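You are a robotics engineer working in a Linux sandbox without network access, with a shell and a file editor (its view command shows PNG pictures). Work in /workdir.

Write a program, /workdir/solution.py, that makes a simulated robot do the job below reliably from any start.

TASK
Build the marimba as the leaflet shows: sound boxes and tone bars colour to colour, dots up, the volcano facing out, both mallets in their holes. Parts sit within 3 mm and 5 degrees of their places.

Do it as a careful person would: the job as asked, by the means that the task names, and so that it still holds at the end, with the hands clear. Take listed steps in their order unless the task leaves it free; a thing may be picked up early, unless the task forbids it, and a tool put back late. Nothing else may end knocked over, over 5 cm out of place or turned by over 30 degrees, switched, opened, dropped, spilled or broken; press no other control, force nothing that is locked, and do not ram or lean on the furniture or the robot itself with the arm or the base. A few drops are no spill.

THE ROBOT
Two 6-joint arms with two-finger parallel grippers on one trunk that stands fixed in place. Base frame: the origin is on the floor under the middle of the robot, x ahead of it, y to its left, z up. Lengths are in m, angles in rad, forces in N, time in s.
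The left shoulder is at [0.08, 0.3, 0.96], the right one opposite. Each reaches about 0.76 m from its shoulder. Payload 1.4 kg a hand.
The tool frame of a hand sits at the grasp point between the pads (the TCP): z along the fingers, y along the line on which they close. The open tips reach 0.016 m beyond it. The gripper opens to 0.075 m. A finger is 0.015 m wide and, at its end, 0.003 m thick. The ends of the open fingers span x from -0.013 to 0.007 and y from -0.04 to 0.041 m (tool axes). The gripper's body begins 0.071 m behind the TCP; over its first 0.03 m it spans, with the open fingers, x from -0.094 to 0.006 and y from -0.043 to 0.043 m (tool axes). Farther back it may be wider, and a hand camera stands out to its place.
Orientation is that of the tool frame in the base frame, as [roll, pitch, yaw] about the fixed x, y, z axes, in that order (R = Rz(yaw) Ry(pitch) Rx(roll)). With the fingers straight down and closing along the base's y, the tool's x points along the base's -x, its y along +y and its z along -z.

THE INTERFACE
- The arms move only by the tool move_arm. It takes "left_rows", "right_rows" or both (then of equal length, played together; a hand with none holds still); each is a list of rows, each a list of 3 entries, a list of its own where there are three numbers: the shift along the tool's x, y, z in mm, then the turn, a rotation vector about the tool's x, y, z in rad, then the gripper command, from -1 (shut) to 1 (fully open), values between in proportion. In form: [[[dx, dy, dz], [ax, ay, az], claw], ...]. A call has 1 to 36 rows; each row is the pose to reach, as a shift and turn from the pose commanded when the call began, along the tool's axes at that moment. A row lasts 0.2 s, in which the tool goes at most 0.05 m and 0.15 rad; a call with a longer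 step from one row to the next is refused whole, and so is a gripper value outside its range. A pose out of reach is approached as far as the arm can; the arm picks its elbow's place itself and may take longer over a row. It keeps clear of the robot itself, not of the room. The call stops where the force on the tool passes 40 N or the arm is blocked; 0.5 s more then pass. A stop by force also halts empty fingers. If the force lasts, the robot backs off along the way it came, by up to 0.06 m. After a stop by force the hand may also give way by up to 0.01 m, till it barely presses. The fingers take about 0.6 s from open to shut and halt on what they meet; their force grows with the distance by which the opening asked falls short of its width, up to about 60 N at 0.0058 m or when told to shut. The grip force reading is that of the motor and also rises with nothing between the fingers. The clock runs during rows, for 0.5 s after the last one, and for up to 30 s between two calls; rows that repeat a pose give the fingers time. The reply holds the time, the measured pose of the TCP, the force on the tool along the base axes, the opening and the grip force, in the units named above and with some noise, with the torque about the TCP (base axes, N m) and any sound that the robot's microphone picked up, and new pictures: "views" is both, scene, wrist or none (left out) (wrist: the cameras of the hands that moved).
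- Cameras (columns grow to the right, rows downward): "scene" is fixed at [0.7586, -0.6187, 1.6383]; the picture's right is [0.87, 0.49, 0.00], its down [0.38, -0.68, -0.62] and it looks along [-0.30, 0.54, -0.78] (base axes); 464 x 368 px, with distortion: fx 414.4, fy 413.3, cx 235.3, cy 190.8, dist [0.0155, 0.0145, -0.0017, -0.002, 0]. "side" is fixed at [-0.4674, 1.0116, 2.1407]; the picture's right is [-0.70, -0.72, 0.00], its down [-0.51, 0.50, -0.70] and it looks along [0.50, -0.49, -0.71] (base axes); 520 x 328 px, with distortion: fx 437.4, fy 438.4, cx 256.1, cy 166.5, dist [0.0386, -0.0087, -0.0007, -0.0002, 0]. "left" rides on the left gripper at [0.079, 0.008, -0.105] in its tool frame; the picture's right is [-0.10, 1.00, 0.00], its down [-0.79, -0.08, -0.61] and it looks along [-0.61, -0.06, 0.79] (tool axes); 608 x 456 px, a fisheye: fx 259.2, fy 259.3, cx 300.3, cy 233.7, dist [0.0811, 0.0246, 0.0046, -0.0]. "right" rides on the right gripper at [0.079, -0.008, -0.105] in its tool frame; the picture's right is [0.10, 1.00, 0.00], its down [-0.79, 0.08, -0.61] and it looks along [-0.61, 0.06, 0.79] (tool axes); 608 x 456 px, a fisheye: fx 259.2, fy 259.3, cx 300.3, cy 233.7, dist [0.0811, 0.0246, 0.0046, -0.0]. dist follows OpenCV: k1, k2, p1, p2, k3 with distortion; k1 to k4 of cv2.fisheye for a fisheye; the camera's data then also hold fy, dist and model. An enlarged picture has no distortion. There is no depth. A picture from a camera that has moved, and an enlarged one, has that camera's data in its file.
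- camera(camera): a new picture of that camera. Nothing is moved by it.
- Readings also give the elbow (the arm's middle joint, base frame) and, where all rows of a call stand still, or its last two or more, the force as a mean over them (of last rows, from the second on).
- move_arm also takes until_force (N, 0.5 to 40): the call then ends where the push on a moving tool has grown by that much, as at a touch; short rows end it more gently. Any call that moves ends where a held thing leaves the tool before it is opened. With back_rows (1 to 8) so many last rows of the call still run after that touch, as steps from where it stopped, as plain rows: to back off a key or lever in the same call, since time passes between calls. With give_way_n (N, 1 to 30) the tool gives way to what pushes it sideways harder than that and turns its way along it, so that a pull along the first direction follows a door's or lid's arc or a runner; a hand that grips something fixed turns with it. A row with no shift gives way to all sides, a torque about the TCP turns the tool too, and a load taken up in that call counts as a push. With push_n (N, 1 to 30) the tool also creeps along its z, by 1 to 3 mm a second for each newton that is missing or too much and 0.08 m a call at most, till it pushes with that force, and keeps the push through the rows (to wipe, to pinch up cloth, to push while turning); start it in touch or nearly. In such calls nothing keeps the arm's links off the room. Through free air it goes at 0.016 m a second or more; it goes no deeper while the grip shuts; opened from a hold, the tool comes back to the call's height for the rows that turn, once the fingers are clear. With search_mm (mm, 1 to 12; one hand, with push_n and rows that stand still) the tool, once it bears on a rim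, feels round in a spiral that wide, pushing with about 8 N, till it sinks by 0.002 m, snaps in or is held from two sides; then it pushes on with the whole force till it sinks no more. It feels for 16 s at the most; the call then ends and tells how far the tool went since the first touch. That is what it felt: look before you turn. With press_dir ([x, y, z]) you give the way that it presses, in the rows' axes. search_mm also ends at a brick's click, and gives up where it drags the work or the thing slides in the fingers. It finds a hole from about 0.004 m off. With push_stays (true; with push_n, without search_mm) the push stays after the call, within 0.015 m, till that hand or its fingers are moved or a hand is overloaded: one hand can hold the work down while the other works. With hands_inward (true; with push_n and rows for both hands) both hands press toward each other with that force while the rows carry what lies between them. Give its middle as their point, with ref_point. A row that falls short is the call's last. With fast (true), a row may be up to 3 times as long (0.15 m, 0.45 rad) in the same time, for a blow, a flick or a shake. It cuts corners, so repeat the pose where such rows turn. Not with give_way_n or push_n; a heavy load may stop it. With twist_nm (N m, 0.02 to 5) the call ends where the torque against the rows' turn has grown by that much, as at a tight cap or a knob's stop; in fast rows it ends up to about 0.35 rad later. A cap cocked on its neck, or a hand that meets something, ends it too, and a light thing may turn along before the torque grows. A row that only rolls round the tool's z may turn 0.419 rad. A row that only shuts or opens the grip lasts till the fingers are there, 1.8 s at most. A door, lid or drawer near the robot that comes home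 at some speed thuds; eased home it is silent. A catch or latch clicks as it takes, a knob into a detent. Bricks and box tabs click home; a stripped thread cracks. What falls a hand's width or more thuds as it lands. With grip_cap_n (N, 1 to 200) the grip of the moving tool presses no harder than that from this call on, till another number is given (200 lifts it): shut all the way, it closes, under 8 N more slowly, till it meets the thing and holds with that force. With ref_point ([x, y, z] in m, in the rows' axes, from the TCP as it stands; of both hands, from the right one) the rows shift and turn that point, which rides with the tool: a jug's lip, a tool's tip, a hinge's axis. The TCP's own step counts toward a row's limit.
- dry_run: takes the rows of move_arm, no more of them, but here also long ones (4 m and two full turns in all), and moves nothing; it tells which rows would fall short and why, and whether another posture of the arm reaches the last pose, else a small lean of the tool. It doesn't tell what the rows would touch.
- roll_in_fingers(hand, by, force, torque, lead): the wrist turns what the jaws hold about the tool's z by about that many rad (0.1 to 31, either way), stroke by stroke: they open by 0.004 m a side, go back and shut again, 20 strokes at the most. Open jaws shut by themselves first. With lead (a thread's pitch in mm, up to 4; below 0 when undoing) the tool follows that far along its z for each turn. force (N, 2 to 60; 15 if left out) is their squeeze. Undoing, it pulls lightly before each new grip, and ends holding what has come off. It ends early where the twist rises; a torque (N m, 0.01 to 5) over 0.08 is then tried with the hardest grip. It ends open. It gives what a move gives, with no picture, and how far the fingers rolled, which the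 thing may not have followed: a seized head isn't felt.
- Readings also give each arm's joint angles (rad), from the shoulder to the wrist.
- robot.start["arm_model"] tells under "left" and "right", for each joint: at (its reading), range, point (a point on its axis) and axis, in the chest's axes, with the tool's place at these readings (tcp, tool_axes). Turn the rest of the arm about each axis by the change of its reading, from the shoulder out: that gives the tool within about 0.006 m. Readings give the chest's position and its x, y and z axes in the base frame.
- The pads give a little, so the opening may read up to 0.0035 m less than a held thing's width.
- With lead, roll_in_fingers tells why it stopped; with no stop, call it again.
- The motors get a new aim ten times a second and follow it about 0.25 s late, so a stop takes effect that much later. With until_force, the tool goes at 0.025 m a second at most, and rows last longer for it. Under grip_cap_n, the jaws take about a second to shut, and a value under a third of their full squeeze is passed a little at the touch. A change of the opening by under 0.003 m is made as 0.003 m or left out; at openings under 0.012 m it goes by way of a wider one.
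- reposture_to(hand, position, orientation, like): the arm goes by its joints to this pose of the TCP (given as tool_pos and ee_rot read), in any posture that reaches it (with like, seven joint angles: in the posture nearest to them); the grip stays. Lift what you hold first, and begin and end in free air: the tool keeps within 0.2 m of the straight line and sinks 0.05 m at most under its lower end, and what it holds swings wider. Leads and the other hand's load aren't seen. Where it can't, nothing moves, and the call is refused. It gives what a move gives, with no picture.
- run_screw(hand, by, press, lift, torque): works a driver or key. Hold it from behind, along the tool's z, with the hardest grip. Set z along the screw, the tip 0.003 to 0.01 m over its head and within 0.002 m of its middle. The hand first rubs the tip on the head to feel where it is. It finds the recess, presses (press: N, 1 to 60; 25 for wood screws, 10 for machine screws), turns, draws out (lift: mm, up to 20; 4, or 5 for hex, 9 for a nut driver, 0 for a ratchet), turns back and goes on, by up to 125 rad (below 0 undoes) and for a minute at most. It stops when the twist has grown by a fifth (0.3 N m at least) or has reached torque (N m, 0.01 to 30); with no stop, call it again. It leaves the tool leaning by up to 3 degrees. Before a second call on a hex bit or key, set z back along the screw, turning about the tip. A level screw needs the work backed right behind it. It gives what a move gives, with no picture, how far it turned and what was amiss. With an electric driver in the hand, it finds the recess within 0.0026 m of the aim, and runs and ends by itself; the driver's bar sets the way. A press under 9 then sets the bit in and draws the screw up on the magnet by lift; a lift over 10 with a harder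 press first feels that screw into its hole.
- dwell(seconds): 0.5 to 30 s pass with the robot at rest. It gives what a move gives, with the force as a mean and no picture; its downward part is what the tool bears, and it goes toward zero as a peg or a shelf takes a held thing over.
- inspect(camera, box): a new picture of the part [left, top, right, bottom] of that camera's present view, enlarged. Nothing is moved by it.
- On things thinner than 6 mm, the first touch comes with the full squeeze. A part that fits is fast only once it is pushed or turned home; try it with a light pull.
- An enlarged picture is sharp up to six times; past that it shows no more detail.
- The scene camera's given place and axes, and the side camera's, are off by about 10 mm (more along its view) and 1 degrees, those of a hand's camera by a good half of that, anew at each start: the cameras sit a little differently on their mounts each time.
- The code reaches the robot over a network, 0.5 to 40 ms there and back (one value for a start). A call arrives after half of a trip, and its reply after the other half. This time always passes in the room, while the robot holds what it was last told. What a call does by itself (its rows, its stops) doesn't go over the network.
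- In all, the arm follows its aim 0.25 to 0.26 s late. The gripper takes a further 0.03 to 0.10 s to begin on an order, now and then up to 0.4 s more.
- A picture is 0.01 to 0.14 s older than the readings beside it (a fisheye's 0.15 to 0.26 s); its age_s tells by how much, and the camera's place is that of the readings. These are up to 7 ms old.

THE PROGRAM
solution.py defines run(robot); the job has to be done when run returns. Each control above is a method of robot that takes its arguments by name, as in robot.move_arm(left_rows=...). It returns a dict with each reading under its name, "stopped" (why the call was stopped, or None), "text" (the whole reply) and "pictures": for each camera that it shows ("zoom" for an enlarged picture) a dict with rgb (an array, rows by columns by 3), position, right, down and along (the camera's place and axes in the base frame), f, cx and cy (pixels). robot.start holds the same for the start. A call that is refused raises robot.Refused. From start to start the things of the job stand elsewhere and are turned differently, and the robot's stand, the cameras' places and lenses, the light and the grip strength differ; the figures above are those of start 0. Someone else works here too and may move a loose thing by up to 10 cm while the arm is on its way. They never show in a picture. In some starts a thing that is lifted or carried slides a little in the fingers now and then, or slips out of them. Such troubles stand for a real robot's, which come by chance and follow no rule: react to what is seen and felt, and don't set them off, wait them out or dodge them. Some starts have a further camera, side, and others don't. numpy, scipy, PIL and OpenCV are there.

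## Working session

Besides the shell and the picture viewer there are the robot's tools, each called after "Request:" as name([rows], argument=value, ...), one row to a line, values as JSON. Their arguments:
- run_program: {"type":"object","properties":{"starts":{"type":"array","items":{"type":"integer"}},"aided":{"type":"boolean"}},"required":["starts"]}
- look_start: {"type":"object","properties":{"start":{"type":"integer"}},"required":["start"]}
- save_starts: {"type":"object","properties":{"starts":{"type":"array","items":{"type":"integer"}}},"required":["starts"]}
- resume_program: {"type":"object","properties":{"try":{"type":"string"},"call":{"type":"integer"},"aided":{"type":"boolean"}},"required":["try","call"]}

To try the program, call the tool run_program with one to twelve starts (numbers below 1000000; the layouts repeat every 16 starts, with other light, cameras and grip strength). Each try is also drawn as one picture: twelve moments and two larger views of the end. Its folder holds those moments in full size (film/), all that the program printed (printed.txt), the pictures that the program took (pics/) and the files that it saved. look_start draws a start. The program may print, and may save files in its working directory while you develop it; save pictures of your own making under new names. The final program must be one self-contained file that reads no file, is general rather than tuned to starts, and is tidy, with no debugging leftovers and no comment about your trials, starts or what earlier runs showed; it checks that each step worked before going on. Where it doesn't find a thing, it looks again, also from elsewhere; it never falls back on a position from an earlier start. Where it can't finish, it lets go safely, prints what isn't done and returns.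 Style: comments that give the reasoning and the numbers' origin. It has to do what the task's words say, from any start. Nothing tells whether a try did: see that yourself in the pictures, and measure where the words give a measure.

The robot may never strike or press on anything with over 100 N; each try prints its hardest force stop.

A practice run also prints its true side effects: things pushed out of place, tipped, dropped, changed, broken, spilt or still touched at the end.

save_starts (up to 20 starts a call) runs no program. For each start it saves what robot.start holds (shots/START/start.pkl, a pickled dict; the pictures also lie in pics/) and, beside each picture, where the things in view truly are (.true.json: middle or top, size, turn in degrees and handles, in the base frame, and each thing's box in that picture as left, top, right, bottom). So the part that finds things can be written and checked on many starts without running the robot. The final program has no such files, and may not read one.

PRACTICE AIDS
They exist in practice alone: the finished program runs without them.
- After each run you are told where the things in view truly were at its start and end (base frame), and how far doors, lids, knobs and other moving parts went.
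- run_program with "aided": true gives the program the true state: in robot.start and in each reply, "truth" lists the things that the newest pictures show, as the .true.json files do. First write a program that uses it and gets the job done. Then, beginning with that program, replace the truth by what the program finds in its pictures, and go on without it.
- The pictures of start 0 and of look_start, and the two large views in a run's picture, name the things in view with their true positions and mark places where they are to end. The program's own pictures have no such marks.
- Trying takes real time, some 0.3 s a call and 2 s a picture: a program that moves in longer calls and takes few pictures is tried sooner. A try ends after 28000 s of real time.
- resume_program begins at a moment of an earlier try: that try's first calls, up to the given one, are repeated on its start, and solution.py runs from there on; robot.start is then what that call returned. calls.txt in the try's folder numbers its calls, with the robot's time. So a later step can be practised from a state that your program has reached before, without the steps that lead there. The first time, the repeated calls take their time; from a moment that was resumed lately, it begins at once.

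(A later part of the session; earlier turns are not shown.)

```bash
cd /workdir; ls; wc -l src/*.py
```

```text
data
dev
pics
runs
shots
solution.py
src
src_ctx5
start0
v
   113 src/a_geom.py
   205 src/b_shape.py
   148 src/c_models.py
   306 src/d_fit.py
   311 src/e_arm.py
   180 src/f_find.py
   461 src/g_world.py
   269 src/h_plan.py
   256 src/i_hands.py
   213 src/j_nudge.py
   164 src/k_task.py
  2626 total
```

```bash
cd /workdir; cat src/a_*.py src/b_*.py
```

```text
import collections
import functools
import itertools

import cv2
import numpy as np
from scipy.ndimage import gaussian_filter
from scipy.sparse.csgraph import dijkstra
from scipy.spatial import ConvexHull
from scipy.spatial.transform import Rotation

# ======================================================================================
# Rigid motions
# ======================================================================================

MM = 1e-3
DEG = np.pi / 180
UP = np.array([0.0, 0.0, 1.0])


def turn_about(axis, angle):
    """Rotation matrices about the x, y or z axis (0, 1, 2); angle may be an array."""
    angle = np.asarray(angle, float)
    R = np.zeros(angle.shape + (3, 3))
    i, j = (axis + 1) % 3, (axis + 2) % 3
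    R[..., axis, axis] = 1
    R[..., i, i] = R[..., j, j] = np.cos(angle)
    R[..., j, i] = np.sin(angle)
    R[..., i, j] = -np.sin(angle)
    return R


def rx(angle):
    return turn_about(0, angle)


def ry(angle):
    return turn_about(1, angle)


def rz(angle):
    return turn_about(2, angle)


def pose(R=np.eye(3), p=(0, 0, 0)):
    """4 x 4 poses from rotations and positions; either may be a stack."""
    R, p = np.asarray(R, float), np.asarray(p, float)
    T = np.zeros(np.broadcast_shapes(R.shape[:-2], p.shape[:-1]) + (4, 4))
    T[..., :3, :3], T[..., :3, 3], T[..., 3, 3] = R, p, 1
    return T


def shift(p):
    return pose(p=p)


HALF_TURN = pose(rz(np.pi))


def inv(T):
    Rt = np.swapaxes(T[..., :3, :3], -1, -2)
    return pose(Rt, -(Rt @ T[..., :3, 3:])[..., 0])


def carry(T, points):
    """Points (n, 3) of a body, seen from where the body has the pose or poses T."""
    return np.asarray(points) @ np.swapaxes(T[..., :3, :3], -1, -2) + T[..., None, :3, 3]


def spot(T, point):
    return T[..., :3, :3] @ np.asarray(point, float) + T[..., :3, 3]


def rexp(v):
    return Rotation.from_rotvec(v).as_matrix()


def rlog(R):
    return Rotation.from_matrix(R).as_rotvec()


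def norm(v):
    return np.linalg.norm(v, axis=-1)


def unit(v):
    v = np.asarray(v, float)
    return v / np.maximum(norm(v), 1e-12)[..., None]


def gap(A, B):
    """Distance and angle between two poses."""
    return norm(A[:3, 3] - B[:3, 3]), norm(rlog(A[:3, :3].T @ B[:3, :3]))


def blend(A, B, shares):
    """Poses on the straight way from A to B."""
    shares = np.asarray(shares, float)[..., None]
    turn = rlog(A[:3, :3].T @ B[:3, :3])
    return pose(A[:3, :3] @ rexp(shares * turn), A[:3, 3] + shares * (B[:3, 3] - A[:3, 3]))


def heading(T):
    return np.arctan2(T[1, 0], T[0, 0])


def grid(*axes):
    return np.array(list(itertools.product(*axes)), float)


def leading(flags):
    """How many of the flags are true before the first false one."""
    return int(np.argmin(np.append(flags, False)))
# ======================================================================================
# Shapes: unions of convex pieces, which can be hit by rays and whose edges can be sought
# ======================================================================================

# What a surface is made of, with its red, green and blue in the light that makes the table mid grey,
# before the camera rounds off the highlights. Measured in pictures of the kit.
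PAINTS = {
    "red": (245, 50, 41), "orange": (307, 144, 55), "yellow": (289, 244, 74), "green": (74, 182, 83),
    "teal": (56, 190, 195), "blue": (59, 91, 216), "purple": (124, 66, 188), "pink": (311, 145, 212),
    "wood": (178, 120, 68), "dark": (57, 35, 25), "felt": (49, 43, 37), "brass": (130, 75, 22),
    "bar": (134, 59, 39), "hole": (24, 9, 7), "cream": (239, 208, 141), "stick": (211, 160, 96),
    "head": (65, 49, 39), "robot": (58, 54, 52), "table": (150, 150, 148), "paper": (273, 273, 290),
    "pine": (29, 64, 32), "maroon": (110, 20, 14), "unknown": (150, 130, 110),
}
PAINT = {name: k for k, name in enumerate(PAINTS)}
COLOURS = list(PAINTS)[:8]
EDGE_STEP = 1.5 * MM


def cuboid(xs, ys, zs):
    return grid(xs, ys, zs)


def frustum(*levels):
    """Rectangles (half x, half y, z) round the z axis."""
    return np.vstack([grid((-x, x), (-y, y), (z,)) for x, y, z in levels])


def lathe(x, y, levels, sides=12):
    """Circles (radius, z) round an upright axis, as polygons of the same mean radius."""
    a = (np.arange(sides) + 0.5) * 2 * np.pi / sides
    grow = 2 / (1 + np.cos(np.pi / sides))
    return np.vstack([np.c_[x + r * grow * np.cos(a), y + r * grow * np.sin(a), np.full(sides, z)]
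                      for r, z in levels])


def rod(start, end, radius, sides=10):
    along = unit(np.subtract(end, start))
    across = unit(np.cross(along, np.eye(3)[np.abs(along).argmin()]))
    levels = [(radius, 0), (radius, norm(np.subtract(end, start)))]
    return lathe(0, 0, levels, sides) @ [across, np.cross(along, across), along] + start


class Shape:
    """pieces: (corners in mm, paint[, "round" or "mute"]). Of a round piece only the outline
    and the sharp rims show as edges; a mute piece hides things but its edges aren't sought.
    blocks: the coarser six-sided solids that moves keep clear of; the pieces if left out."""

    def __init__(self, pieces, blocks=None):
        self.corners = [np.asarray(piece[0], float) * MM for piece in pieces]
        self.paints = np.array([PAINT[piece[1]] for piece in pieces])
        planes = [self.faces(corners) for corners in self.corners]
        most = max(map(len, planes))
        padded = np.array([np.vstack([p, np.tile(p[0], (most - len(p), 1))]) for p in planes], np.float32)
        self.normals, self.offsets = padded[..., :3].copy(), padded[..., 3].copy()
        self.centres = np.array([(c.min(0) + c.max(0)) / 2 for c in self.corners], np.float32)
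        self.radii = np.array([norm(c - m).max() for c, m in zip(self.corners, self.centres)], np.float32)
        everything = np.vstack(self.corners)
        self.low, self.high = everything.min(0), everything.max(0)
        self.middle, self.radius = (self.low + self.high) / 2, norm(self.high - self.low) / 2
        self.hull = everything[ConvexHull(everything).vertices]
        self.sample_edges(planes, [piece[2] if len(piece) > 2 else "" for piece in pieces])
        self.sample_skin()
        self.blocks = np.array([c for c in self.corners if len(c) == 8]) if blocks is None else np.array(blocks) * MM
        # The outward normals of the long sides that the shape can lie on: those that its middle is over.
        around = self.faces(self.blocks.reshape(-1, 3))
        heights = -around[:, :3] @ self.middle - around[:, 3]
        below = self.middle + heights[:, None] * around[:, :3]
        self.sides = around[((below @ around[:, :3].T + around[:, 3]).max(1) < 1e-6) & (heights < 0.03), :3]

    @staticmethod
    def faces(corners):
        found = []
        for plane in ConvexHull(corners).equations:
            if not any(np.abs(plane - other).max() < 1e-5 for other in found):
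                found.append(plane)
        return np.array(found)

    def sample_edges(self, planes, styles):
        rows = []
        for k, (corners, faces, style) in enumerate(zip(self.corners, planes, styles)):
            if style == "mute":
                continue
            on = np.abs(corners @ faces[:, :3].T + faces[:, 3]) < 1e-6
            for i, j in zip(*np.nonzero(np.triu(on.astype(int) @ on.T >= 2, 1))):
                first, second = faces[on[i] & on[j], :3][:2]
                length = norm(corners[j] - corners[i])
                count = int(round(length / EDGE_STEP + 0.1))
                soft = style == "round" and first @ second > 0.68
                for share in (np.arange(count) + 0.5) / max(count, 1):
                    rows.append([*(corners[i] + share * (corners[j] - corners[i])),
                                 *(corners[j] - corners[i]) / length, *first, *second, soft, k, i, j, share])
        rows = np.array(rows).reshape(-1, 17)
        outside = rows[:, :3] + 0.2 * MM * unit(rows[:, 6:9] + rows[:, 9:12])
        rows = rows[self.depth_inside(outside) < 0]
        # In random order, so that any leading share of the samples is spread over all the edges.
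        rows = rows[np.random.default_rng(0).permutation(len(rows))]
        self.edge_points, self.edge_ways = rows[:, :3], rows[:, 3:6]
        self.edge_faces, self.edge_soft = rows[:, 6:12].reshape(-1, 2, 3), rows[:, 12] > 0
        self.edge_source = rows[:, 13:]

    def sample_skin(self, count=4000):
        """Points spread evenly over the outside, in random order, with their normals and paints."""
        hulls = [ConvexHull(corners) for corners in self.corners]
        triangles = np.vstack([hull.points[hull.simplices] for hull in hulls])
        normals = np.vstack([hull.equations[:, :3] for hull in hulls])
        paints = np.repeat(self.paints, [len(hull.simplices) for hull in hulls])
        areas = norm(np.cross(triangles[:, 1] - triangles[:, 0], triangles[:, 2] - triangles[:, 0])) / 2
        rng = np.random.default_rng(0)
        chosen = rng.choice(len(areas), count, p=areas / areas.sum())
        points = np.einsum("nk,nkc->nc", rng.dirichlet([1, 1, 1], count), triangles[chosen])
        bare = self.depth_inside(points + 0.03 * MM * normals[chosen]) < 0
        self.skin, self.skin_normals, self.skin_paints = points[bare], normals[chosen[bare]], paints[chosen[bare]]
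        self.area = areas.sum() * bare.mean()

    def depth_inside(self, points):
        """How deep each point lies in the shape; below zero outside."""
        return np.max([-(points @ n.T + d).max(1) for n, d in zip(self.normals, self.offsets)], 0)

    def cast(self, origin, rays):
        """For the unit rays that hit: their index, the distance, the piece and the face's normal."""
        origin, rays = origin.astype(np.float32), rays.astype(np.float32)
        towards = self.centres - origin
        along = rays @ towards.T
        ray, piece = np.nonzero((along ** 2 > (towards ** 2).sum(1) - self.radii ** 2) & (along > -self.radii))
        slope = np.einsum("pkc,pc->pk", self.normals[piece], rays[ray])
        slope[np.abs(slope) < 1e-9] = 1e-9
        reach = -(self.normals @ origin + self.offsets)[piece] / slope
        entries = np.where(slope < 0, reach, -np.inf)
        face, entry = entries.argmax(1), entries.max(1)
        hits = np.nonzero((entry < np.where(slope > 0, reach, np.inf).min(1)) & (entry > 0))[0]
        hits = hits[np.argsort(entry[hits])]
        hits = hits[np.unique(ray[hits], return_index=True)[1]]
        return ray[hits], entry[hits], piece[hits], self.normals[piece[hits], face[hits]]


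class Thing:
    """A shape at a pose in the base frame, which is good to about `doubt`."""

    def __init__(self, name, shape, T):
        self.name, self.shape, self.T, self.doubt = name, shape, T, 2 * MM

    def away_from(self, T):
        """How far the point of it that is farthest off lies from where it would be at the pose T."""
        return norm(carry(self.T, self.shape.hull) - carry(T, self.shape.hull)).max(-1)

    @property
    def centre(self):
        return spot(self.T, self.shape.middle)


def trace(origin, rays, things):
    """What each ray meets first: distance, index of the thing (-1: none), paint, normal."""
    depth, owner = np.full(len(rays), 9.0), np.full(len(rays), -1)
    paint, normal = np.full(len(rays), PAINT["unknown"]), np.tile(UP, (len(rays), 1))
    for k, thing in enumerate(things):
        towards, R = thing.centre - origin, thing.T[:3, :3]
        along = rays @ towards
        near = np.nonzero((along ** 2 > towards @ towards - thing.shape.radius ** 2)
                          & (along > -thing.shape.radius))[0]
        if len(near):
            ray, distance, piece, face = thing.shape.cast((origin - thing.T[:3, 3]) @ R, rays[near] @ R)
            first = distance < depth[near[ray]]
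            ray = near[ray[first]]
            depth[ray], owner[ray] = distance[first], k
            paint[ray], normal[ray] = thing.shape.paints[piece[first]], face[first] @ R.T
    return depth, owner, paint, normal


def block_axes(corners):
    """The six face normals and the three edge directions of blocks (n, 8, 3)."""
    c = corners.reshape(-1, 2, 2, 2, 3)
    faces = np.stack([c[:, 0], c[:, 1], c[:, :, 0], c[:, :, 1], c[:, :, :, 0], c[:, :, :, 1]], 1)
    normals = np.cross(faces[:, :, 1, 1] - faces[:, :, 0, 0], faces[:, :, 1, 0] - faces[:, :, 0, 1])
    return unit(normals), unit((faces[:, 1::2] - faces[:, ::2]).sum((2, 3)))


def clearance(moving, fixed, enough, pads=0.0):
    """For each of several placings (p, n, 8, 3) of some blocks, their least distance from the fixed
    blocks (m, 8, 3), or (p, m, 8, 3) if those differ too, less each moving block's pad. It is the
    widest gap along any separating axis: below zero in an overlap, and never more than `enough`."""
    moving, fixed = np.asarray(moving, np.float32), np.asarray(fixed, np.float32)
    pads, least = np.broadcast_to(pads, moving.shape[1]), np.full(len(moving), float(enough))
    low, high = moving.min(2) - (pads + enough)[:, None], moving.max(2) + (pads + enough)[:, None]
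    if fixed.ndim == 3 and len(moving):
        fixed = fixed[((fixed.max(1) > low.min((0, 1))) & (fixed.min(1) < high.max((0, 1)))).all(1)]
    near, bottom, top = True, fixed.min(-2)[..., None, :, :], fixed.max(-2)[..., None, :, :]
    for axis in range(3):
        near = near & (low[..., axis, None] < top[..., axis]) & (high[..., axis, None] > bottom[..., axis])
    pairs = np.array(np.nonzero(near))
    for start in range(0, pairs.shape[1], 4000):
        placing, own, other = pairs[:, start:start + 4000]
        first, second = moving[placing, own], fixed[other] if fixed.ndim == 3 else fixed[placing, other]
        (normals_1, edges_1), (normals_2, edges_2) = block_axes(first), block_axes(second)
        crossed = unit(np.cross(edges_1[:, :, None], edges_2[:, None]).reshape(-1, 9, 3) + [0, 0, 1e-6])
        axes = np.swapaxes(np.concatenate([normals_1, normals_2, crossed], 1), 1, 2).astype(np.float32)
        first, second = first @ axes, second @ axes
        gaps = np.maximum(first.min(1) - second.max(1), second.min(1) - first.max(1)).max(1)
        np.minimum.at(least, placing, gaps - pads[own])
    return least


def blocks_at(blocks, T):
    """Blocks (n, 8, 3) of a body at one pose or several."""
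    return carry(T, blocks.reshape(-1, 3)).reshape(T.shape[:-2] + blocks.shape)
```

```bash
cd /workdir; cat src/c_*.py src/e_*.py
```

```text
# ======================================================================================
# The kit, the furniture and the robot's own links, in mm, as measured in pictures of them
# ======================================================================================

TABLE_TOP = 0.74
DECK, RAIL, PIN_TOP, SILL = 117.0, 142.5, 161.0, 73.0
FINGER_TIP, MALLET_FOOT = 12.0, 29.0


def slot_x(k):
    """Where note k (0: red) sits along the frame: red at the tall wall, pink at the mallets' block."""
    return (k - 3.5) * 46


def bar_length(k):
    return 190 - 9 * k


def box_length(k):
    return 120 - 7 * k


def rail_y(x):
    """The rails run under the bars' nodes, which lie 0.224 of a bar's length from its ends."""
    return 0.276 * bar_length(x / 46 + 3.5)


def slotted(ends, middles, half_x, half_y, zs):
    """The webs of a plate between a row of slots."""
    xs = [ends[0]] + [x + side * half_x for x in middles for side in (-1, 1)] + [ends[1]]
    return [(cuboid(span, (-half_y, half_y), zs), "wood") for span in zip(xs[::2], xs[1::2])]


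def disc(x, y, z, radius, paint):
    return lathe(x, y, [(radius, z), (radius, z + 0.1)], 14), paint, "round"


def frame_shape():
    """x runs from the tall wall to the block; the panel's guides are on the -y side."""
    wall, deck_z = cuboid((-219, -201), (-84.5, 84.5), (0, RAIL)), (DECK - 9.5, DECK)
    pieces = [(wall, "dark"), (cuboid((-92, 92), (-89.4, -70), (SILL - 7, SILL)), "dark")]
    pieces += [(cuboid((200, 241.5), (-70, 70), zs), "dark") for zs in ((83, DECK), (0, 27.5))]
    pieces += slotted((-201, 200), slot_x(np.arange(8)), 14.7, 18.7, deck_z)
    blocks = [wall, pieces[1][0], cuboid((200, 241.5), (-70, 70), (0, DECK)), cuboid((-201, 200), (-70, 70), deck_z)]
    for s in (-1, 1):
        rail = np.array([(x, s * rail_y(x) + dy, z) for x in (-201, 200) for dy in (-5.3, 5.3) for z in (DECK, RAIL)])
        felt = np.c_[rail[:, :2], np.tile([RAIL, RAIL + 0.05], 4)]
        stretcher = cuboid((-201, 200), (s * 50, s * 66), (8, 24))
        pieces += [(rail, "wood"), (felt, "felt"), (stretcher, "dark"), disc(222, s * 32, DECK, 4.8, "hole"),
                   (cuboid((-201, 200), (s * 18.7, s * 70), deck_z), "wood"),
                   (cuboid((200, 241.5), (s * 52, s * 70), (27.5, 83)), "dark"),
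                   (cuboid((s * 81.7, s * 92), (-89.4, -70), (SILL, DECK)), "dark")]
        pieces += [(cuboid((s * 68.3, s * 81.7), ys, (SILL, DECK)), "dark") for ys in ((-89.4, -86), (-76.6, -70))]
        blocks += [rail, stretcher, cuboid((s * 68, s * 92), (-89.4, -70), (SILL, DECK))]
        for x in slot_x(np.arange(8)):
            y = s * rail_y(x)
            pieces.append((lathe(x, y, [(2.3, RAIL), (2.3, PIN_TOP - 4), (1.2, PIN_TOP - 0.5)], 8), "brass", "round"))
            blocks.append(cuboid((x - 2.5, x + 2.5), (y - 2.5, y + 2.5), (RAIL, PIN_TOP)))
    return Shape(pieces, blocks)


def rack_shape():
    pieces = [(cuboid((-240, 240), (-36, 36), (0, 6)), "wood")]
    pieces += slotted((-240, 240), (np.arange(8) - 3.5) * 50, 15.8, 19.9, (39, 49))
    for s in (-1, 1):
        pieces += [(cuboid((-240, 240), (s * 19.9, s * 30), (6, 49)), "wood"), disc(s * 222, 0, 49, 4.9, "hole")]
    return Shape(pieces, [pieces[0][0], cuboid((-240, 240), (-30, 30), (0, 49))])


def bar_shape(k):
    """The origin is in the middle, the dot on the +z side."""
    half = bar_length(k) / 2
    holes = [disc(0, s * rail_y(slot_x(k)), z, 3.5, "hole") for s in (-1, 1) for z in (6, -6.1)]
    return Shape([(cuboid((-15, 15), (-half, half), (-6, 6)), "bar"), disc(0, 0, 6, 10.7, COLOURS[k])] + holes)


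def box_shape(k):
    """The origin is in the middle, the collar and the mouth at the +z end."""
    top, colour = box_length(k) / 2, COLOURS[k]
    collar = frustum((15, 23, top - 20), (15, 23, top))
    body = frustum((2.3, 3.3, -top), (14, 18.4, 20 - top), (14, 18.4, top - 20))
    band, mouth = frustum((14.1, 18.5, top - 48), (14.1, 18.5, top - 36)), frustum((10.6, 14.8, top), (10.6, 14.8, top + 0.1))
    return Shape([(collar, colour), (body, "wood"), (band, colour), (mouth, "hole")], [collar, body[4:], body[:8]])


def panel_pieces(middle=0):
    """The picture is on the -y side; middle is the height of the panel's middle."""
    def painted(outline, paint, style=""):
        return [(x, y, z + middle) for x, z in outline for y in (-4.1, -4)], paint, style

    return [(cuboid((-80, 80), (-4, 4), (middle - 31, middle + 31)), "cream"),
            painted(grid((-78, 78), (-24, -14.5)), "maroon"),
            painted([(-46.5, -11.5), (-12, 20.5), (-2.5, 20.5), (31.5, -11.5)], "pine"),
            painted([(7.5, -11.5), (28.5, 8), (49.5, -11.5)], "pine"),
            painted(lathe(41, 17.5, [(6, 0)])[:, :2], "red", "round")]


def stand_pieces():
    return [(cuboid((-49.5, 49.5), ys, zs), "wood")
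            for ys, zs in (((-25, 25), (0, 6)), ((-17.3, -4.8), (6, 24.6)), ((4.8, 17.3), (6, 24.6)))]


def mallet_shape():
    """The origin is at the foot of the stick."""
    head = lathe(0, 0, [(8.5, 172), (12.8, 177), (12.8, 191), (7.5, 196)], 16)
    return Shape([(lathe(0, 0, [(3.9, 0), (3.9, 172)]), "stick", "round"), (head, "head", "round")],
                 [cuboid((-4, 4), (-4, 4), (0, 172)), cuboid((-12.5, 12.5), (-12.5, 12.5), (172, 196))])


def finger_shape(side):
    """Cross-sections (xs, ys, z) in the tool's frame with the jaws shut. What the hand's camera
    can't see of a finger, its broad root, is only in the blocks, and so is some reserve."""
    def wedges(sections):
        rings = [grid(xs, ys, (z,)) * [1, side, 1] for xs, ys, z in sections]
        return [np.vstack(pair) for pair in zip(rings, rings[1:])]

    seen = wedges([((-4.6, 6), (-0.5, 3), FINGER_TIP), ((-28.7, 6), (0.9, 6.9), -12), ((-62, 6), (3, 23), -51),
                   ((-62, 6), (3.7, 25), -64)])
    blocks = wedges([((-5, 6.5), (0, 3.2), FINGER_TIP + 0.5), ((-30, 6.5), (0, 7.2), -12), ((-50, 6.5), (1, 16), -33),
                     ((-97, 6.5), (2, 23), -48), ((-97, 6.5), (3, 27), -66)])
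    return Shape([(piece, "robot") for piece in seen], blocks)


def link_shape(*cuboids):
    return Shape([(cuboid(*spans), "robot", "mute") for spans in cuboids])


def seat(x, y, z):
    return shift(MM * np.array([x, y, z], float))


FRAME, RACK = frame_shape(), rack_shape()
BARS, BOXES = [bar_shape(k) for k in range(8)], [box_shape(k) for k in range(8)]
PANEL, MALLET = Shape(panel_pieces(), [panel_pieces()[0][0]]), mallet_shape()
STAND, STANDING_PANEL, IN_STAND = Shape(stand_pieces()), Shape(stand_pieces() + panel_pieces(41)), seat(0, 0, 41)
LEAFLET = Shape([([(x, y + dy, z) for x in (-210, 210) for y, z in ((0, 0), (149, 265)) for dy in (0, 2)], "paper")],
                [[(x, y, z) for x in (-210, 210) for z, ys in ((0, (-1, 180)), (265, (148, 180))) for y in ys]])
TABLE = Shape([(cuboid((0, 720), (-800, 800), (-30, 0)), "table", "mute")])
FINGERS = [finger_shape(side) for side in (-1, 1)]
# The hand is its plate, its round motor (two crossed blocks), the camera and the camera's stalk.
HAND = link_shape(((-94, 6), (-43, 43), (-87, -64)), ((-73, -15), (-18, 18), (-200, -87)),
                  ((-62, -26), (-29, 29), (-200, -87)), ((-85, -72), (-17, 17), (-109, -87)),
                  ((73, 101), (-22, 22), (-133, -103)), ((-15, 73), (-8, 8), (-124, -112)))
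WRIST = link_shape(((-30, 30), (-36, 36), (44, 104)), ((30, 100), (-28, 28), (-28, 28)), ((0, 70), (-32, 32), (20, 74)))
FOREARM_LINK = link_shape(((-34, 34), (-38, 38), (-34, 34)), ((-90, -30), (-28, 28), (0, 230)))
UPPER_LINK = link_shape(((-30, 30), (-36, 36), (125, 264)))
TRUNK = link_shape(((-81, 162), (-433, 433), (805, 858)), ((-80, -20), (-30, 30), (858, 1500)),
                   ((20, 115), (255, 345), (858, 995)), ((20, 115), (-345, -255), (858, 995)))
# ======================================================================================
# The arms: kinematics, a model of their errors, and moves that allow for joint friction
# ======================================================================================

# Link lengths and joint ranges (less a reserve for the friction allowance) from the robot's arm_model.
UPPER_ARM, FOREARM, ELBOW_KINK = 0.264, np.hypot(0.245, 0.06), np.arctan2(0.06, 0.245)
WRIST_LINK, WRIST_TO_TCP = 0.074, np.array([0.044, 0, 0.1663])
FINGERS_DOWN = np.diag([-1.0, 1.0, -1.0])
LOWEST = np.array([-1.7, -1.45, 0.46, -1.49, 0.27, -2.01])
HIGHEST = np.array([1.7, 1.98, 2.75, 1.49, 2.87, 2.01])
FULL_OPENING = 0.075

# How far each joint stays behind its aim (friction over stiffness), and each link behind its motor.
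FRICTION, FRICTION_BY_LOAD = np.array([0.007, 0.011, 0.019, 0.023, 0.016, 0.014]), np.array([0, 0.0018, 0, 0, 0, 0])
DROOP = np.array([0, 0.0004, 0.0006, 0, 0, 0])
BACKLASH = np.array([0.0028, 0.0011, 0.0007, 0.0015, 0.0024, 0.0026])
# Friction at rest is a third higher than in motion, which makes for a least step of each joint.
LEAST_STEP, JOINT_SETS = np.array([0.003, 0.012, 0.011, 0.007, 0.004, 0.006]), grid(*[(0, 1)] * 6)
STIFFNESS = np.array([80, 80, 80, 10, 10, 10])      # N m / rad, from the force readings against the lag

# The unknowns of an arm and their spread: the pose of its base, the joints' zeros, their sag
# per N m, the backlash, the camera's seat, and a remainder that changes as the joints move.
BASE, ZERO, SAG, LASH, SEAT, REST = (slice(k, k + 6) for k in range(0, 36, 6))
USUAL_ERRORS = np.concatenate([[0, 0, -0.002, 0, -0.013, 0], [0, 0, 0.007, 0, 0, 0], [0, 0.001, 0.0007, 0.005, 0.002, 0],
                               BACKLASH, [0.001, 0.0024, -0.0028, 0, 0, 0], np.zeros(6)])
ERROR_SPREAD = np.concatenate([[0.02, 0.02, 0.003, 0.007, 0.009, 0.015], [0.01, 0.009, 0.01, 0.033, 0.025, 0.03],
                               [1e-6, 0.0007, 0.0012, 0.004, 0.004, 0.002], [0.0004] * 6,
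                               [0.004, 0.004, 0.009, 0.008, 0.008, 0.008], [0.0008] * 3 + [0.0015] * 3])


def chain(side, q):
    """A point on each joint's axis, the axes and the tool's pose. side: 1 right, -1 left."""
    q = np.asarray(q, float)
    pan = rz(side * q[..., 0])
    foot = np.broadcast_to([0.06, -0.3 * side, 0.96], q.shape[:-1] + (3,))
    shoulder = foot + 0.02 * pan[..., 0]
    elbow = shoulder + UPPER_ARM * (pan @ ry(q[..., 1]))[..., 2]
    wrist = elbow + FOREARM * (pan @ ry(q[..., 1] + q[..., 2] - ELBOW_KINK))[..., 2]
    link = pan @ ry(q[..., 1:4].sum(-1) - np.pi)
    knuckle = wrist - WRIST_LINK * link[..., 2]
    R = link @ rx(side * (np.pi / 2 - q[..., 4])) @ rz(-side * q[..., 5]) @ FINGERS_DOWN
    axes = [side * pan[..., 2], pan[..., 1], pan[..., 1], pan[..., 1], -side * link[..., 0], side * R[..., 2]]
    return (np.stack([foot, shoulder, elbow, wrist, knuckle, knuckle], -2), np.stack(axes, -2),
            pose(R, knuckle + R @ WRIST_TO_TCP))


def joints_for(side, T):
    """The joint angles for tool poses, elbow up. Out of reach the elbow comes out straight."""
    R = T[..., :3, :3]
    knuckle = T[..., :3, 3] - R @ WRIST_TO_TCP - [0.06, -0.3 * side, 0.96]
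    pan = np.arctan2(knuckle[..., 1], knuckle[..., 0])
    M = rz(-pan) @ R @ FINGERS_DOWN
    pitch = np.arctan2(M[..., 0, 2], M[..., 2, 2])
    out = norm(knuckle[..., :2]) - 0.02 + WRIST_LINK * np.sin(pitch)
    high = knuckle[..., 2] + WRIST_LINK * np.cos(pitch)
    bend = np.arccos(np.clip((out ** 2 + high ** 2 - UPPER_ARM ** 2 - FOREARM ** 2) / (2 * UPPER_ARM * FOREARM), -1, 1))
    lean = np.arctan2(out, high) - np.arctan2(FOREARM * np.sin(bend), UPPER_ARM + FOREARM * np.cos(bend))
    return np.stack([side * pan, lean, bend + ELBOW_KINK, pitch + np.pi - lean - bend - ELBOW_KINK,
                     np.pi / 2 + side * np.arcsin(np.clip(M[..., 1, 2], -1, 1)),
                     -side * np.arctan2(M[..., 1, 0], M[..., 1, 1])], -1)


def weight_on_joints(side, q):
    """Torques of gravity (N m), for rough link masses: they only scale the sag."""
    points, axes, tool = chain(side, q)
    centres = np.concatenate([(points[..., 1:5, :] + points[..., 2:, :]) / 2,
                              spot(tool, (-0.035, 0, -0.1))[..., None, :]], -2)
    pulls = np.array([12.8, 9.8, 4.4, 3.9, 6.9]) * (np.arange(5) >= np.arange(6)[:, None] - 1)
    levers = pulls @ centres - pulls.sum(1)[:, None] * points
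    return (np.cross(levers, -UP) * axes).sum(-1)


LINKS = FINGERS + [HAND, WRIST, FOREARM_LINK, UPPER_LINK]


def hand_poses(tool, opening):
    half = np.multiply.outer(opening, (0, 0.5, 0))
    return [tool @ shift(-half), tool @ shift(half), tool]


def link_poses(side, q, opening):
    points, _, tool = chain(side, q)
    pan, pitches = rz(side * q[..., 0]), np.cumsum(q[..., 1:4], -1)
    return [*hand_poses(tool, opening),
            pose(pan @ ry(pitches[..., 2] - np.pi), points[..., 4, :]),
            pose(pan @ ry(pitches[..., 1]), points[..., 2, :]), pose(pan @ ry(pitches[..., 0]), points[..., 1, :])]


def twist_pose(twist):
    return pose(rexp(twist[3:]), twist[:3])


def twist_between(A, B):
    """Shift and turn, in the base's axes, that take pose A to pose B."""
    return np.concatenate([B[:3, 3] - A[:3, 3], rlog(B[:3, :3] @ A[:3, :3].T)])


def read_pose(reply, name):
    return pose(Rotation.from_euler("xyz", reply[name + "_ee_rot"]).as_matrix(), reply[name + "_tool_pos"])


class Setback(Exception):
    """A step didn't go as planned; the message says how."""


class Arm:
    """Joint angles called q are those that the links truly have; `motors` are those read."""

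    def __init__(self, robot, name):
        self.robot, self.name, self.side = robot, name, 1 if name == "right" else -1
        self.errors, self.doubt = USUAL_ERRORS.copy(), np.diag(ERROR_SPREAD ** 2)
        self.mount = inv(read_pose(robot.start, name)) @ camera_pose(robot.start["pictures"][name])
        self.held, self.hold, self.last_seen, self.gain = None, None, np.zeros(6), None
        self.lash, self.push, self.motors = np.zeros(6), np.zeros(6), None
        self.read(robot.start)
        self.aim, self.opening = self.motors.copy(), min(self.width, FULL_OPENING)

    def read(self, reply):
        """The angles come rounded to 0.001 rad; the finer reading of the TCP's place refines them."""
        motors = np.array(reply[self.name + "_joint angles"])[[0, 1, 3, 4, 5, 6]]
        points, axes, tool = chain(self.side, motors)
        slope = np.cross(axes, tool[:3, 3] - points)
        motors += slope @ np.linalg.solve(slope.T @ slope + 0.03 * np.eye(3), reply[self.name + "_tool_pos"] - tool[:3, 3])
        if self.motors is not None:
            self.lash = np.clip(self.lash + (motors - self.motors) / BACKLASH, -1, 1)
        self.motors, self.width = motors, reply[self.name + "_width"]
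        self.carry_along()

    def carry_along(self):
        if self.held:
            self.held.T = self.tool @ self.hold

    # ---- where the links truly are

    def base(self, errors):
        foot = shift((0.06, -0.3 * self.side, 0.96))
        return foot @ twist_pose(errors[BASE]) @ inv(foot)

    def give(self, q, lash, errors):
        return errors[ZERO] + errors[REST] + errors[SAG] * weight_on_joints(self.side, q) - errors[LASH] * lash

    @property
    def q(self):
        return self.motors + self.give(self.motors, self.lash, self.errors)

    @property
    def tool(self):
        return self.tool_at(self.q)

    @property
    def lens(self):
        """The camera's pose in the tool's frame."""
        return self.mount @ twist_pose(self.errors[SEAT])

    @property
    def lowest(self):
        return np.maximum(LOWEST + self.errors[ZERO], LOWEST - [1, 1, 0, 1, 1, 1])

    @property
    def highest(self):
        return HIGHEST + self.errors[ZERO]

    @property
    def load(self):
        return self.held and (self.held.shape, self.hold)

    def tool_at(self, q):
        return self.base(self.errors) @ chain(self.side, q)[2]

    def solve(self, T):
        """Joint angles for true tool poses, and how far (rad) they keep inside the joints' ranges."""
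        q = joints_for(self.side, inv(self.base(self.errors)) @ T)
        return q, np.minimum(q - self.lowest, self.highest - q).min(-1)

    def links(self, q, opening):
        base = self.base(self.errors)
        return [Thing("robot", shape, base @ T) for shape, T in zip(LINKS, link_poses(self.side, q, opening))]

    def expect(self, view, on_hand=False):
        """The freedom of a view of this arm's camera: against the room, or else against the hand."""
        motors, lash, _ = view.postures[self.name]
        keeps = np.ones(36)
        keeps[REST] = np.exp(-norm(motors - self.last_seen) / 0.15)
        self.errors, self.last_seen = self.errors * keeps, motors
        self.doubt = self.doubt * np.outer(keeps, keeps) + np.diag((1 - keeps ** 2) * ERROR_SPREAD ** 2)

        def camera(errors):
            own = self.errors if on_hand else errors
            tool = self.base(own) @ chain(self.side, motors + self.give(motors, lash, own))[2]
            return tool @ self.mount @ twist_pose(errors[SEAT])

        now = camera(self.errors)
        slope = np.transpose([twist_between(now, camera(self.errors + 1e-5 * change)) for change in np.eye(36)]) / 1e-5
        basis = np.linalg.cholesky(slope @ self.doubt @ slope.T + np.diag([0.0002] * 3 + [0.0006] * 3) ** 2)
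        self.gain = self.doubt @ slope.T @ np.linalg.inv(basis).T
        return basis

    def learn(self, moved, covariance):
        """Kalman's update, from how a fit moved the view within the freedom that expect gave."""
        self.errors = self.errors + self.gain @ moved
        self.doubt = self.doubt - self.gain @ (np.eye(6) - covariance) @ self.gain.T

    # ---- moving

    def send(self, aims, opening=None):
        """Play the motors' aims as rows, split where a row or a call would be too long.
        The jaws change only after a third of the way, when they have left the last tight place."""
        poses, last, before = [], self.aim, self.opening
        self.opening = before if opening is None else float(np.clip(opening, 0, FULL_OPENING))
        for aim in aims:
            far, turn = gap(*chain(self.side, [last, aim])[2])
            parts = int(max(far / 0.046, turn / 0.14)) + 1
            poses += [last + (aim - last) * (k + 1) / parts for k in range(parts)]
            last = aim
        claws = [2 * (before if k < len(poses) // 3 else self.opening) / FULL_OPENING - 1 for k in range(len(poses))]
        while poses:
            steps = inv(chain(self.side, self.aim)[2]) @ chain(self.side, poses[:36])[2]
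            turns = rlog(steps[:, :3, :3])
            count = leading(norm(turns) < 2.9)
            rows = [[(step[:3, 3] / MM).tolist(), turn.tolist(), claw] for step, turn, claw in zip(steps[:count], turns, claws)]
            reply = self.robot.move_arm(**{self.name + "_rows": rows})
            self.aim, poses, claws = poses[count - 1], poses[count:], claws[count:]
            self.read(reply)
            if reply["stopped"]:
                self.start_afresh()
                raise Setback(f"the {self.name} arm was stopped: {reply['stopped']}")
        return reply

    def start_afresh(self):
        """Rows count from the last commanded pose, which a stop leaves unknown; so command the present one."""
        self.aim, self.push, tool = self.motors, np.zeros(6), chain(self.side, self.motors)[2]
        try:
            self.read(self.robot.reposture_to(hand=self.name, position=tool[:3, 3].tolist(), like=np.insert(self.aim, 2, 0).tolist(),
                                              orientation=Rotation.from_matrix(tool[:3, :3]).as_euler("xyz").tolist()))
        except self.robot.Refused:
            pass

    def grip(self, opening):
        """The motors are let off meanwhile, so that the fingers can centre on what they meet."""
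        return self.send([self.motors] * 2, opening)

    def aim_for(self, q, push, share):
        weight = weight_on_joints(self.side, q)
        return (q - self.give(q, push, self.errors) - DROOP * weight
                + share * (FRICTION + FRICTION_BY_LOAD * np.abs(weight)) * push)

    def follow(self, path, opening=None, rest=1, force=(0, 0, 0)):
        """Go through the joint angles of path, one a row. Each motor is aimed beyond its goal by most
        of its friction, the way it is going, so that it arrives just short and needn't turn back;
        and by what it gives when the fingertips exert `force`."""
        aims, last, aim = [], self.q, self.motors
        travel = np.zeros(6)
        for q in path:
            moving = np.abs(q - last) > LEAST_STEP / 3
            way = np.where(moving | (np.sign(q - last) == self.push), np.sign(q - last), 0)
            travel = np.where(way * travel < 0, 0, travel) + np.abs(way) * (q - last)
            aim = np.where(way, self.aim_for(q, way, 0.95), aim)
            self.push, last = np.where(way, way, self.push), np.where(way, q, last)
            joints, axes, tool = chain(self.side, q)
            aims.append(aim + np.cross(axes, tool[:3, 3] - joints) @ force / STIFFNESS)
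        reply = self.send(aims + aims[-1:] * rest, opening)
        self.lash = np.where(np.abs(travel) > 0.02, np.sign(travel), self.lash)
        self.carry_along()
        return reply

    def glide(self, goal, step=0.008, **options):
        """Go straight to a pose of the tool, ever slower at the end, or the joints would overshoot and stick."""
        far, turn = gap(self.tool, goal)
        far, left = max(far, 0.15 * turn, 2 * MM), np.append(0, np.cumsum(np.minimum(MM * 2.0 ** np.arange(99), step)))
        left = left[:np.searchsorted(left, far) + 1]
        q, margin = self.solve(blend(self.tool, goal, 1 - left[-2::-1] / left[-1]))
        if margin.min() < -0.04:
            raise Setback(f"the {self.name} arm doesn't reach that far")
        return self.follow(q, **options)

    def settle(self, goal, points, within, loose=None, tries=3):
        """Bring some points of the tool's frame to where they are at the pose `goal`; gives the miss. A joint
        sticks until it is asked for a least step, so only those are moved that are worth it, and one that
        stayed stuck is pushed harder. A miss along `loose` (a direction) doesn't count."""
        weights, share = np.eye(3) - (0 if loose is None else np.outer(loose, loose)), np.ones(6)
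        while True:
            joints, axes, tool = chain(self.side, self.q)
            slope = np.cross(axes, carry(tool, points)[:, None] - joints) @ weights / np.sqrt(len(points))
            slope = np.vstack([np.hstack(slope).T, 0.02 * axes.T])
            misses = (carry(goal, points) - carry(self.tool, points)) @ weights
            wanted = np.append(misses / np.sqrt(len(points)), 0.02 * twist_between(self.tool, goal)[3:])
            steps = np.linalg.pinv(slope * JOINT_SETS[:, None]) @ wanted * JOINT_SETS
            scatter = np.maximum(0.35 * LEAST_STEP, LEAST_STEP - np.abs(steps)) * JOINT_SETS * norm(slope.T)
            step = steps[(norm(steps @ slope.T - wanted) ** 2 + norm(scatter) ** 2 + norm(steps * LEVERS / 8) ** 2).argmin()]
            if not tries or not step.any() or norm(misses).max() < within:
                return norm(misses).max()
            before, self.push, tries = self.motors, np.sign(step), tries - 1
            self.send([np.where(step, self.aim_for(self.q + part * step, self.push, share), before) for part in (0, 0.5, 1)])
            share = np.where(np.abs(self.motors - before) < 0.25 * np.abs(step), share + 0.17, 1)

    def haul(self, move, press):
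        """Push something over the table, or drag it while bearing down on it with `press` N. The drag is taken
        to be 0.4 of the press, then corrected by how far the hand stays behind: it gives 6 mm for each newton."""
        force = -press * UP
        if press:
            self.glide(shift(-3 * MM * UP) @ self.tool, force=force)
        start, count, force = self.tool, int(norm(move) / 0.013) + 1, force + 0.4 * press * unit(move)
        for share in np.minimum(np.arange(1, count + 7) / count, 1):
            goal = shift(share * move) @ start
            reply = self.follow(np.linspace(self.q, self.solve(goal)[0], 4)[1:], force=force)
            miss = (goal - self.tool)[:3, 3]
            TRACE('haul', miss * 1000, force, reply[self.name + '_force'])
            force = np.append(np.clip(force + 130 * miss, -16, 16)[:2], -press)
            if miss[2] > 8 * MM or (share == 1 and miss @ unit(move) < 4 * MM):
                break
        return (self.tool - start)[:3, 3] * [1, 1, 0]
```

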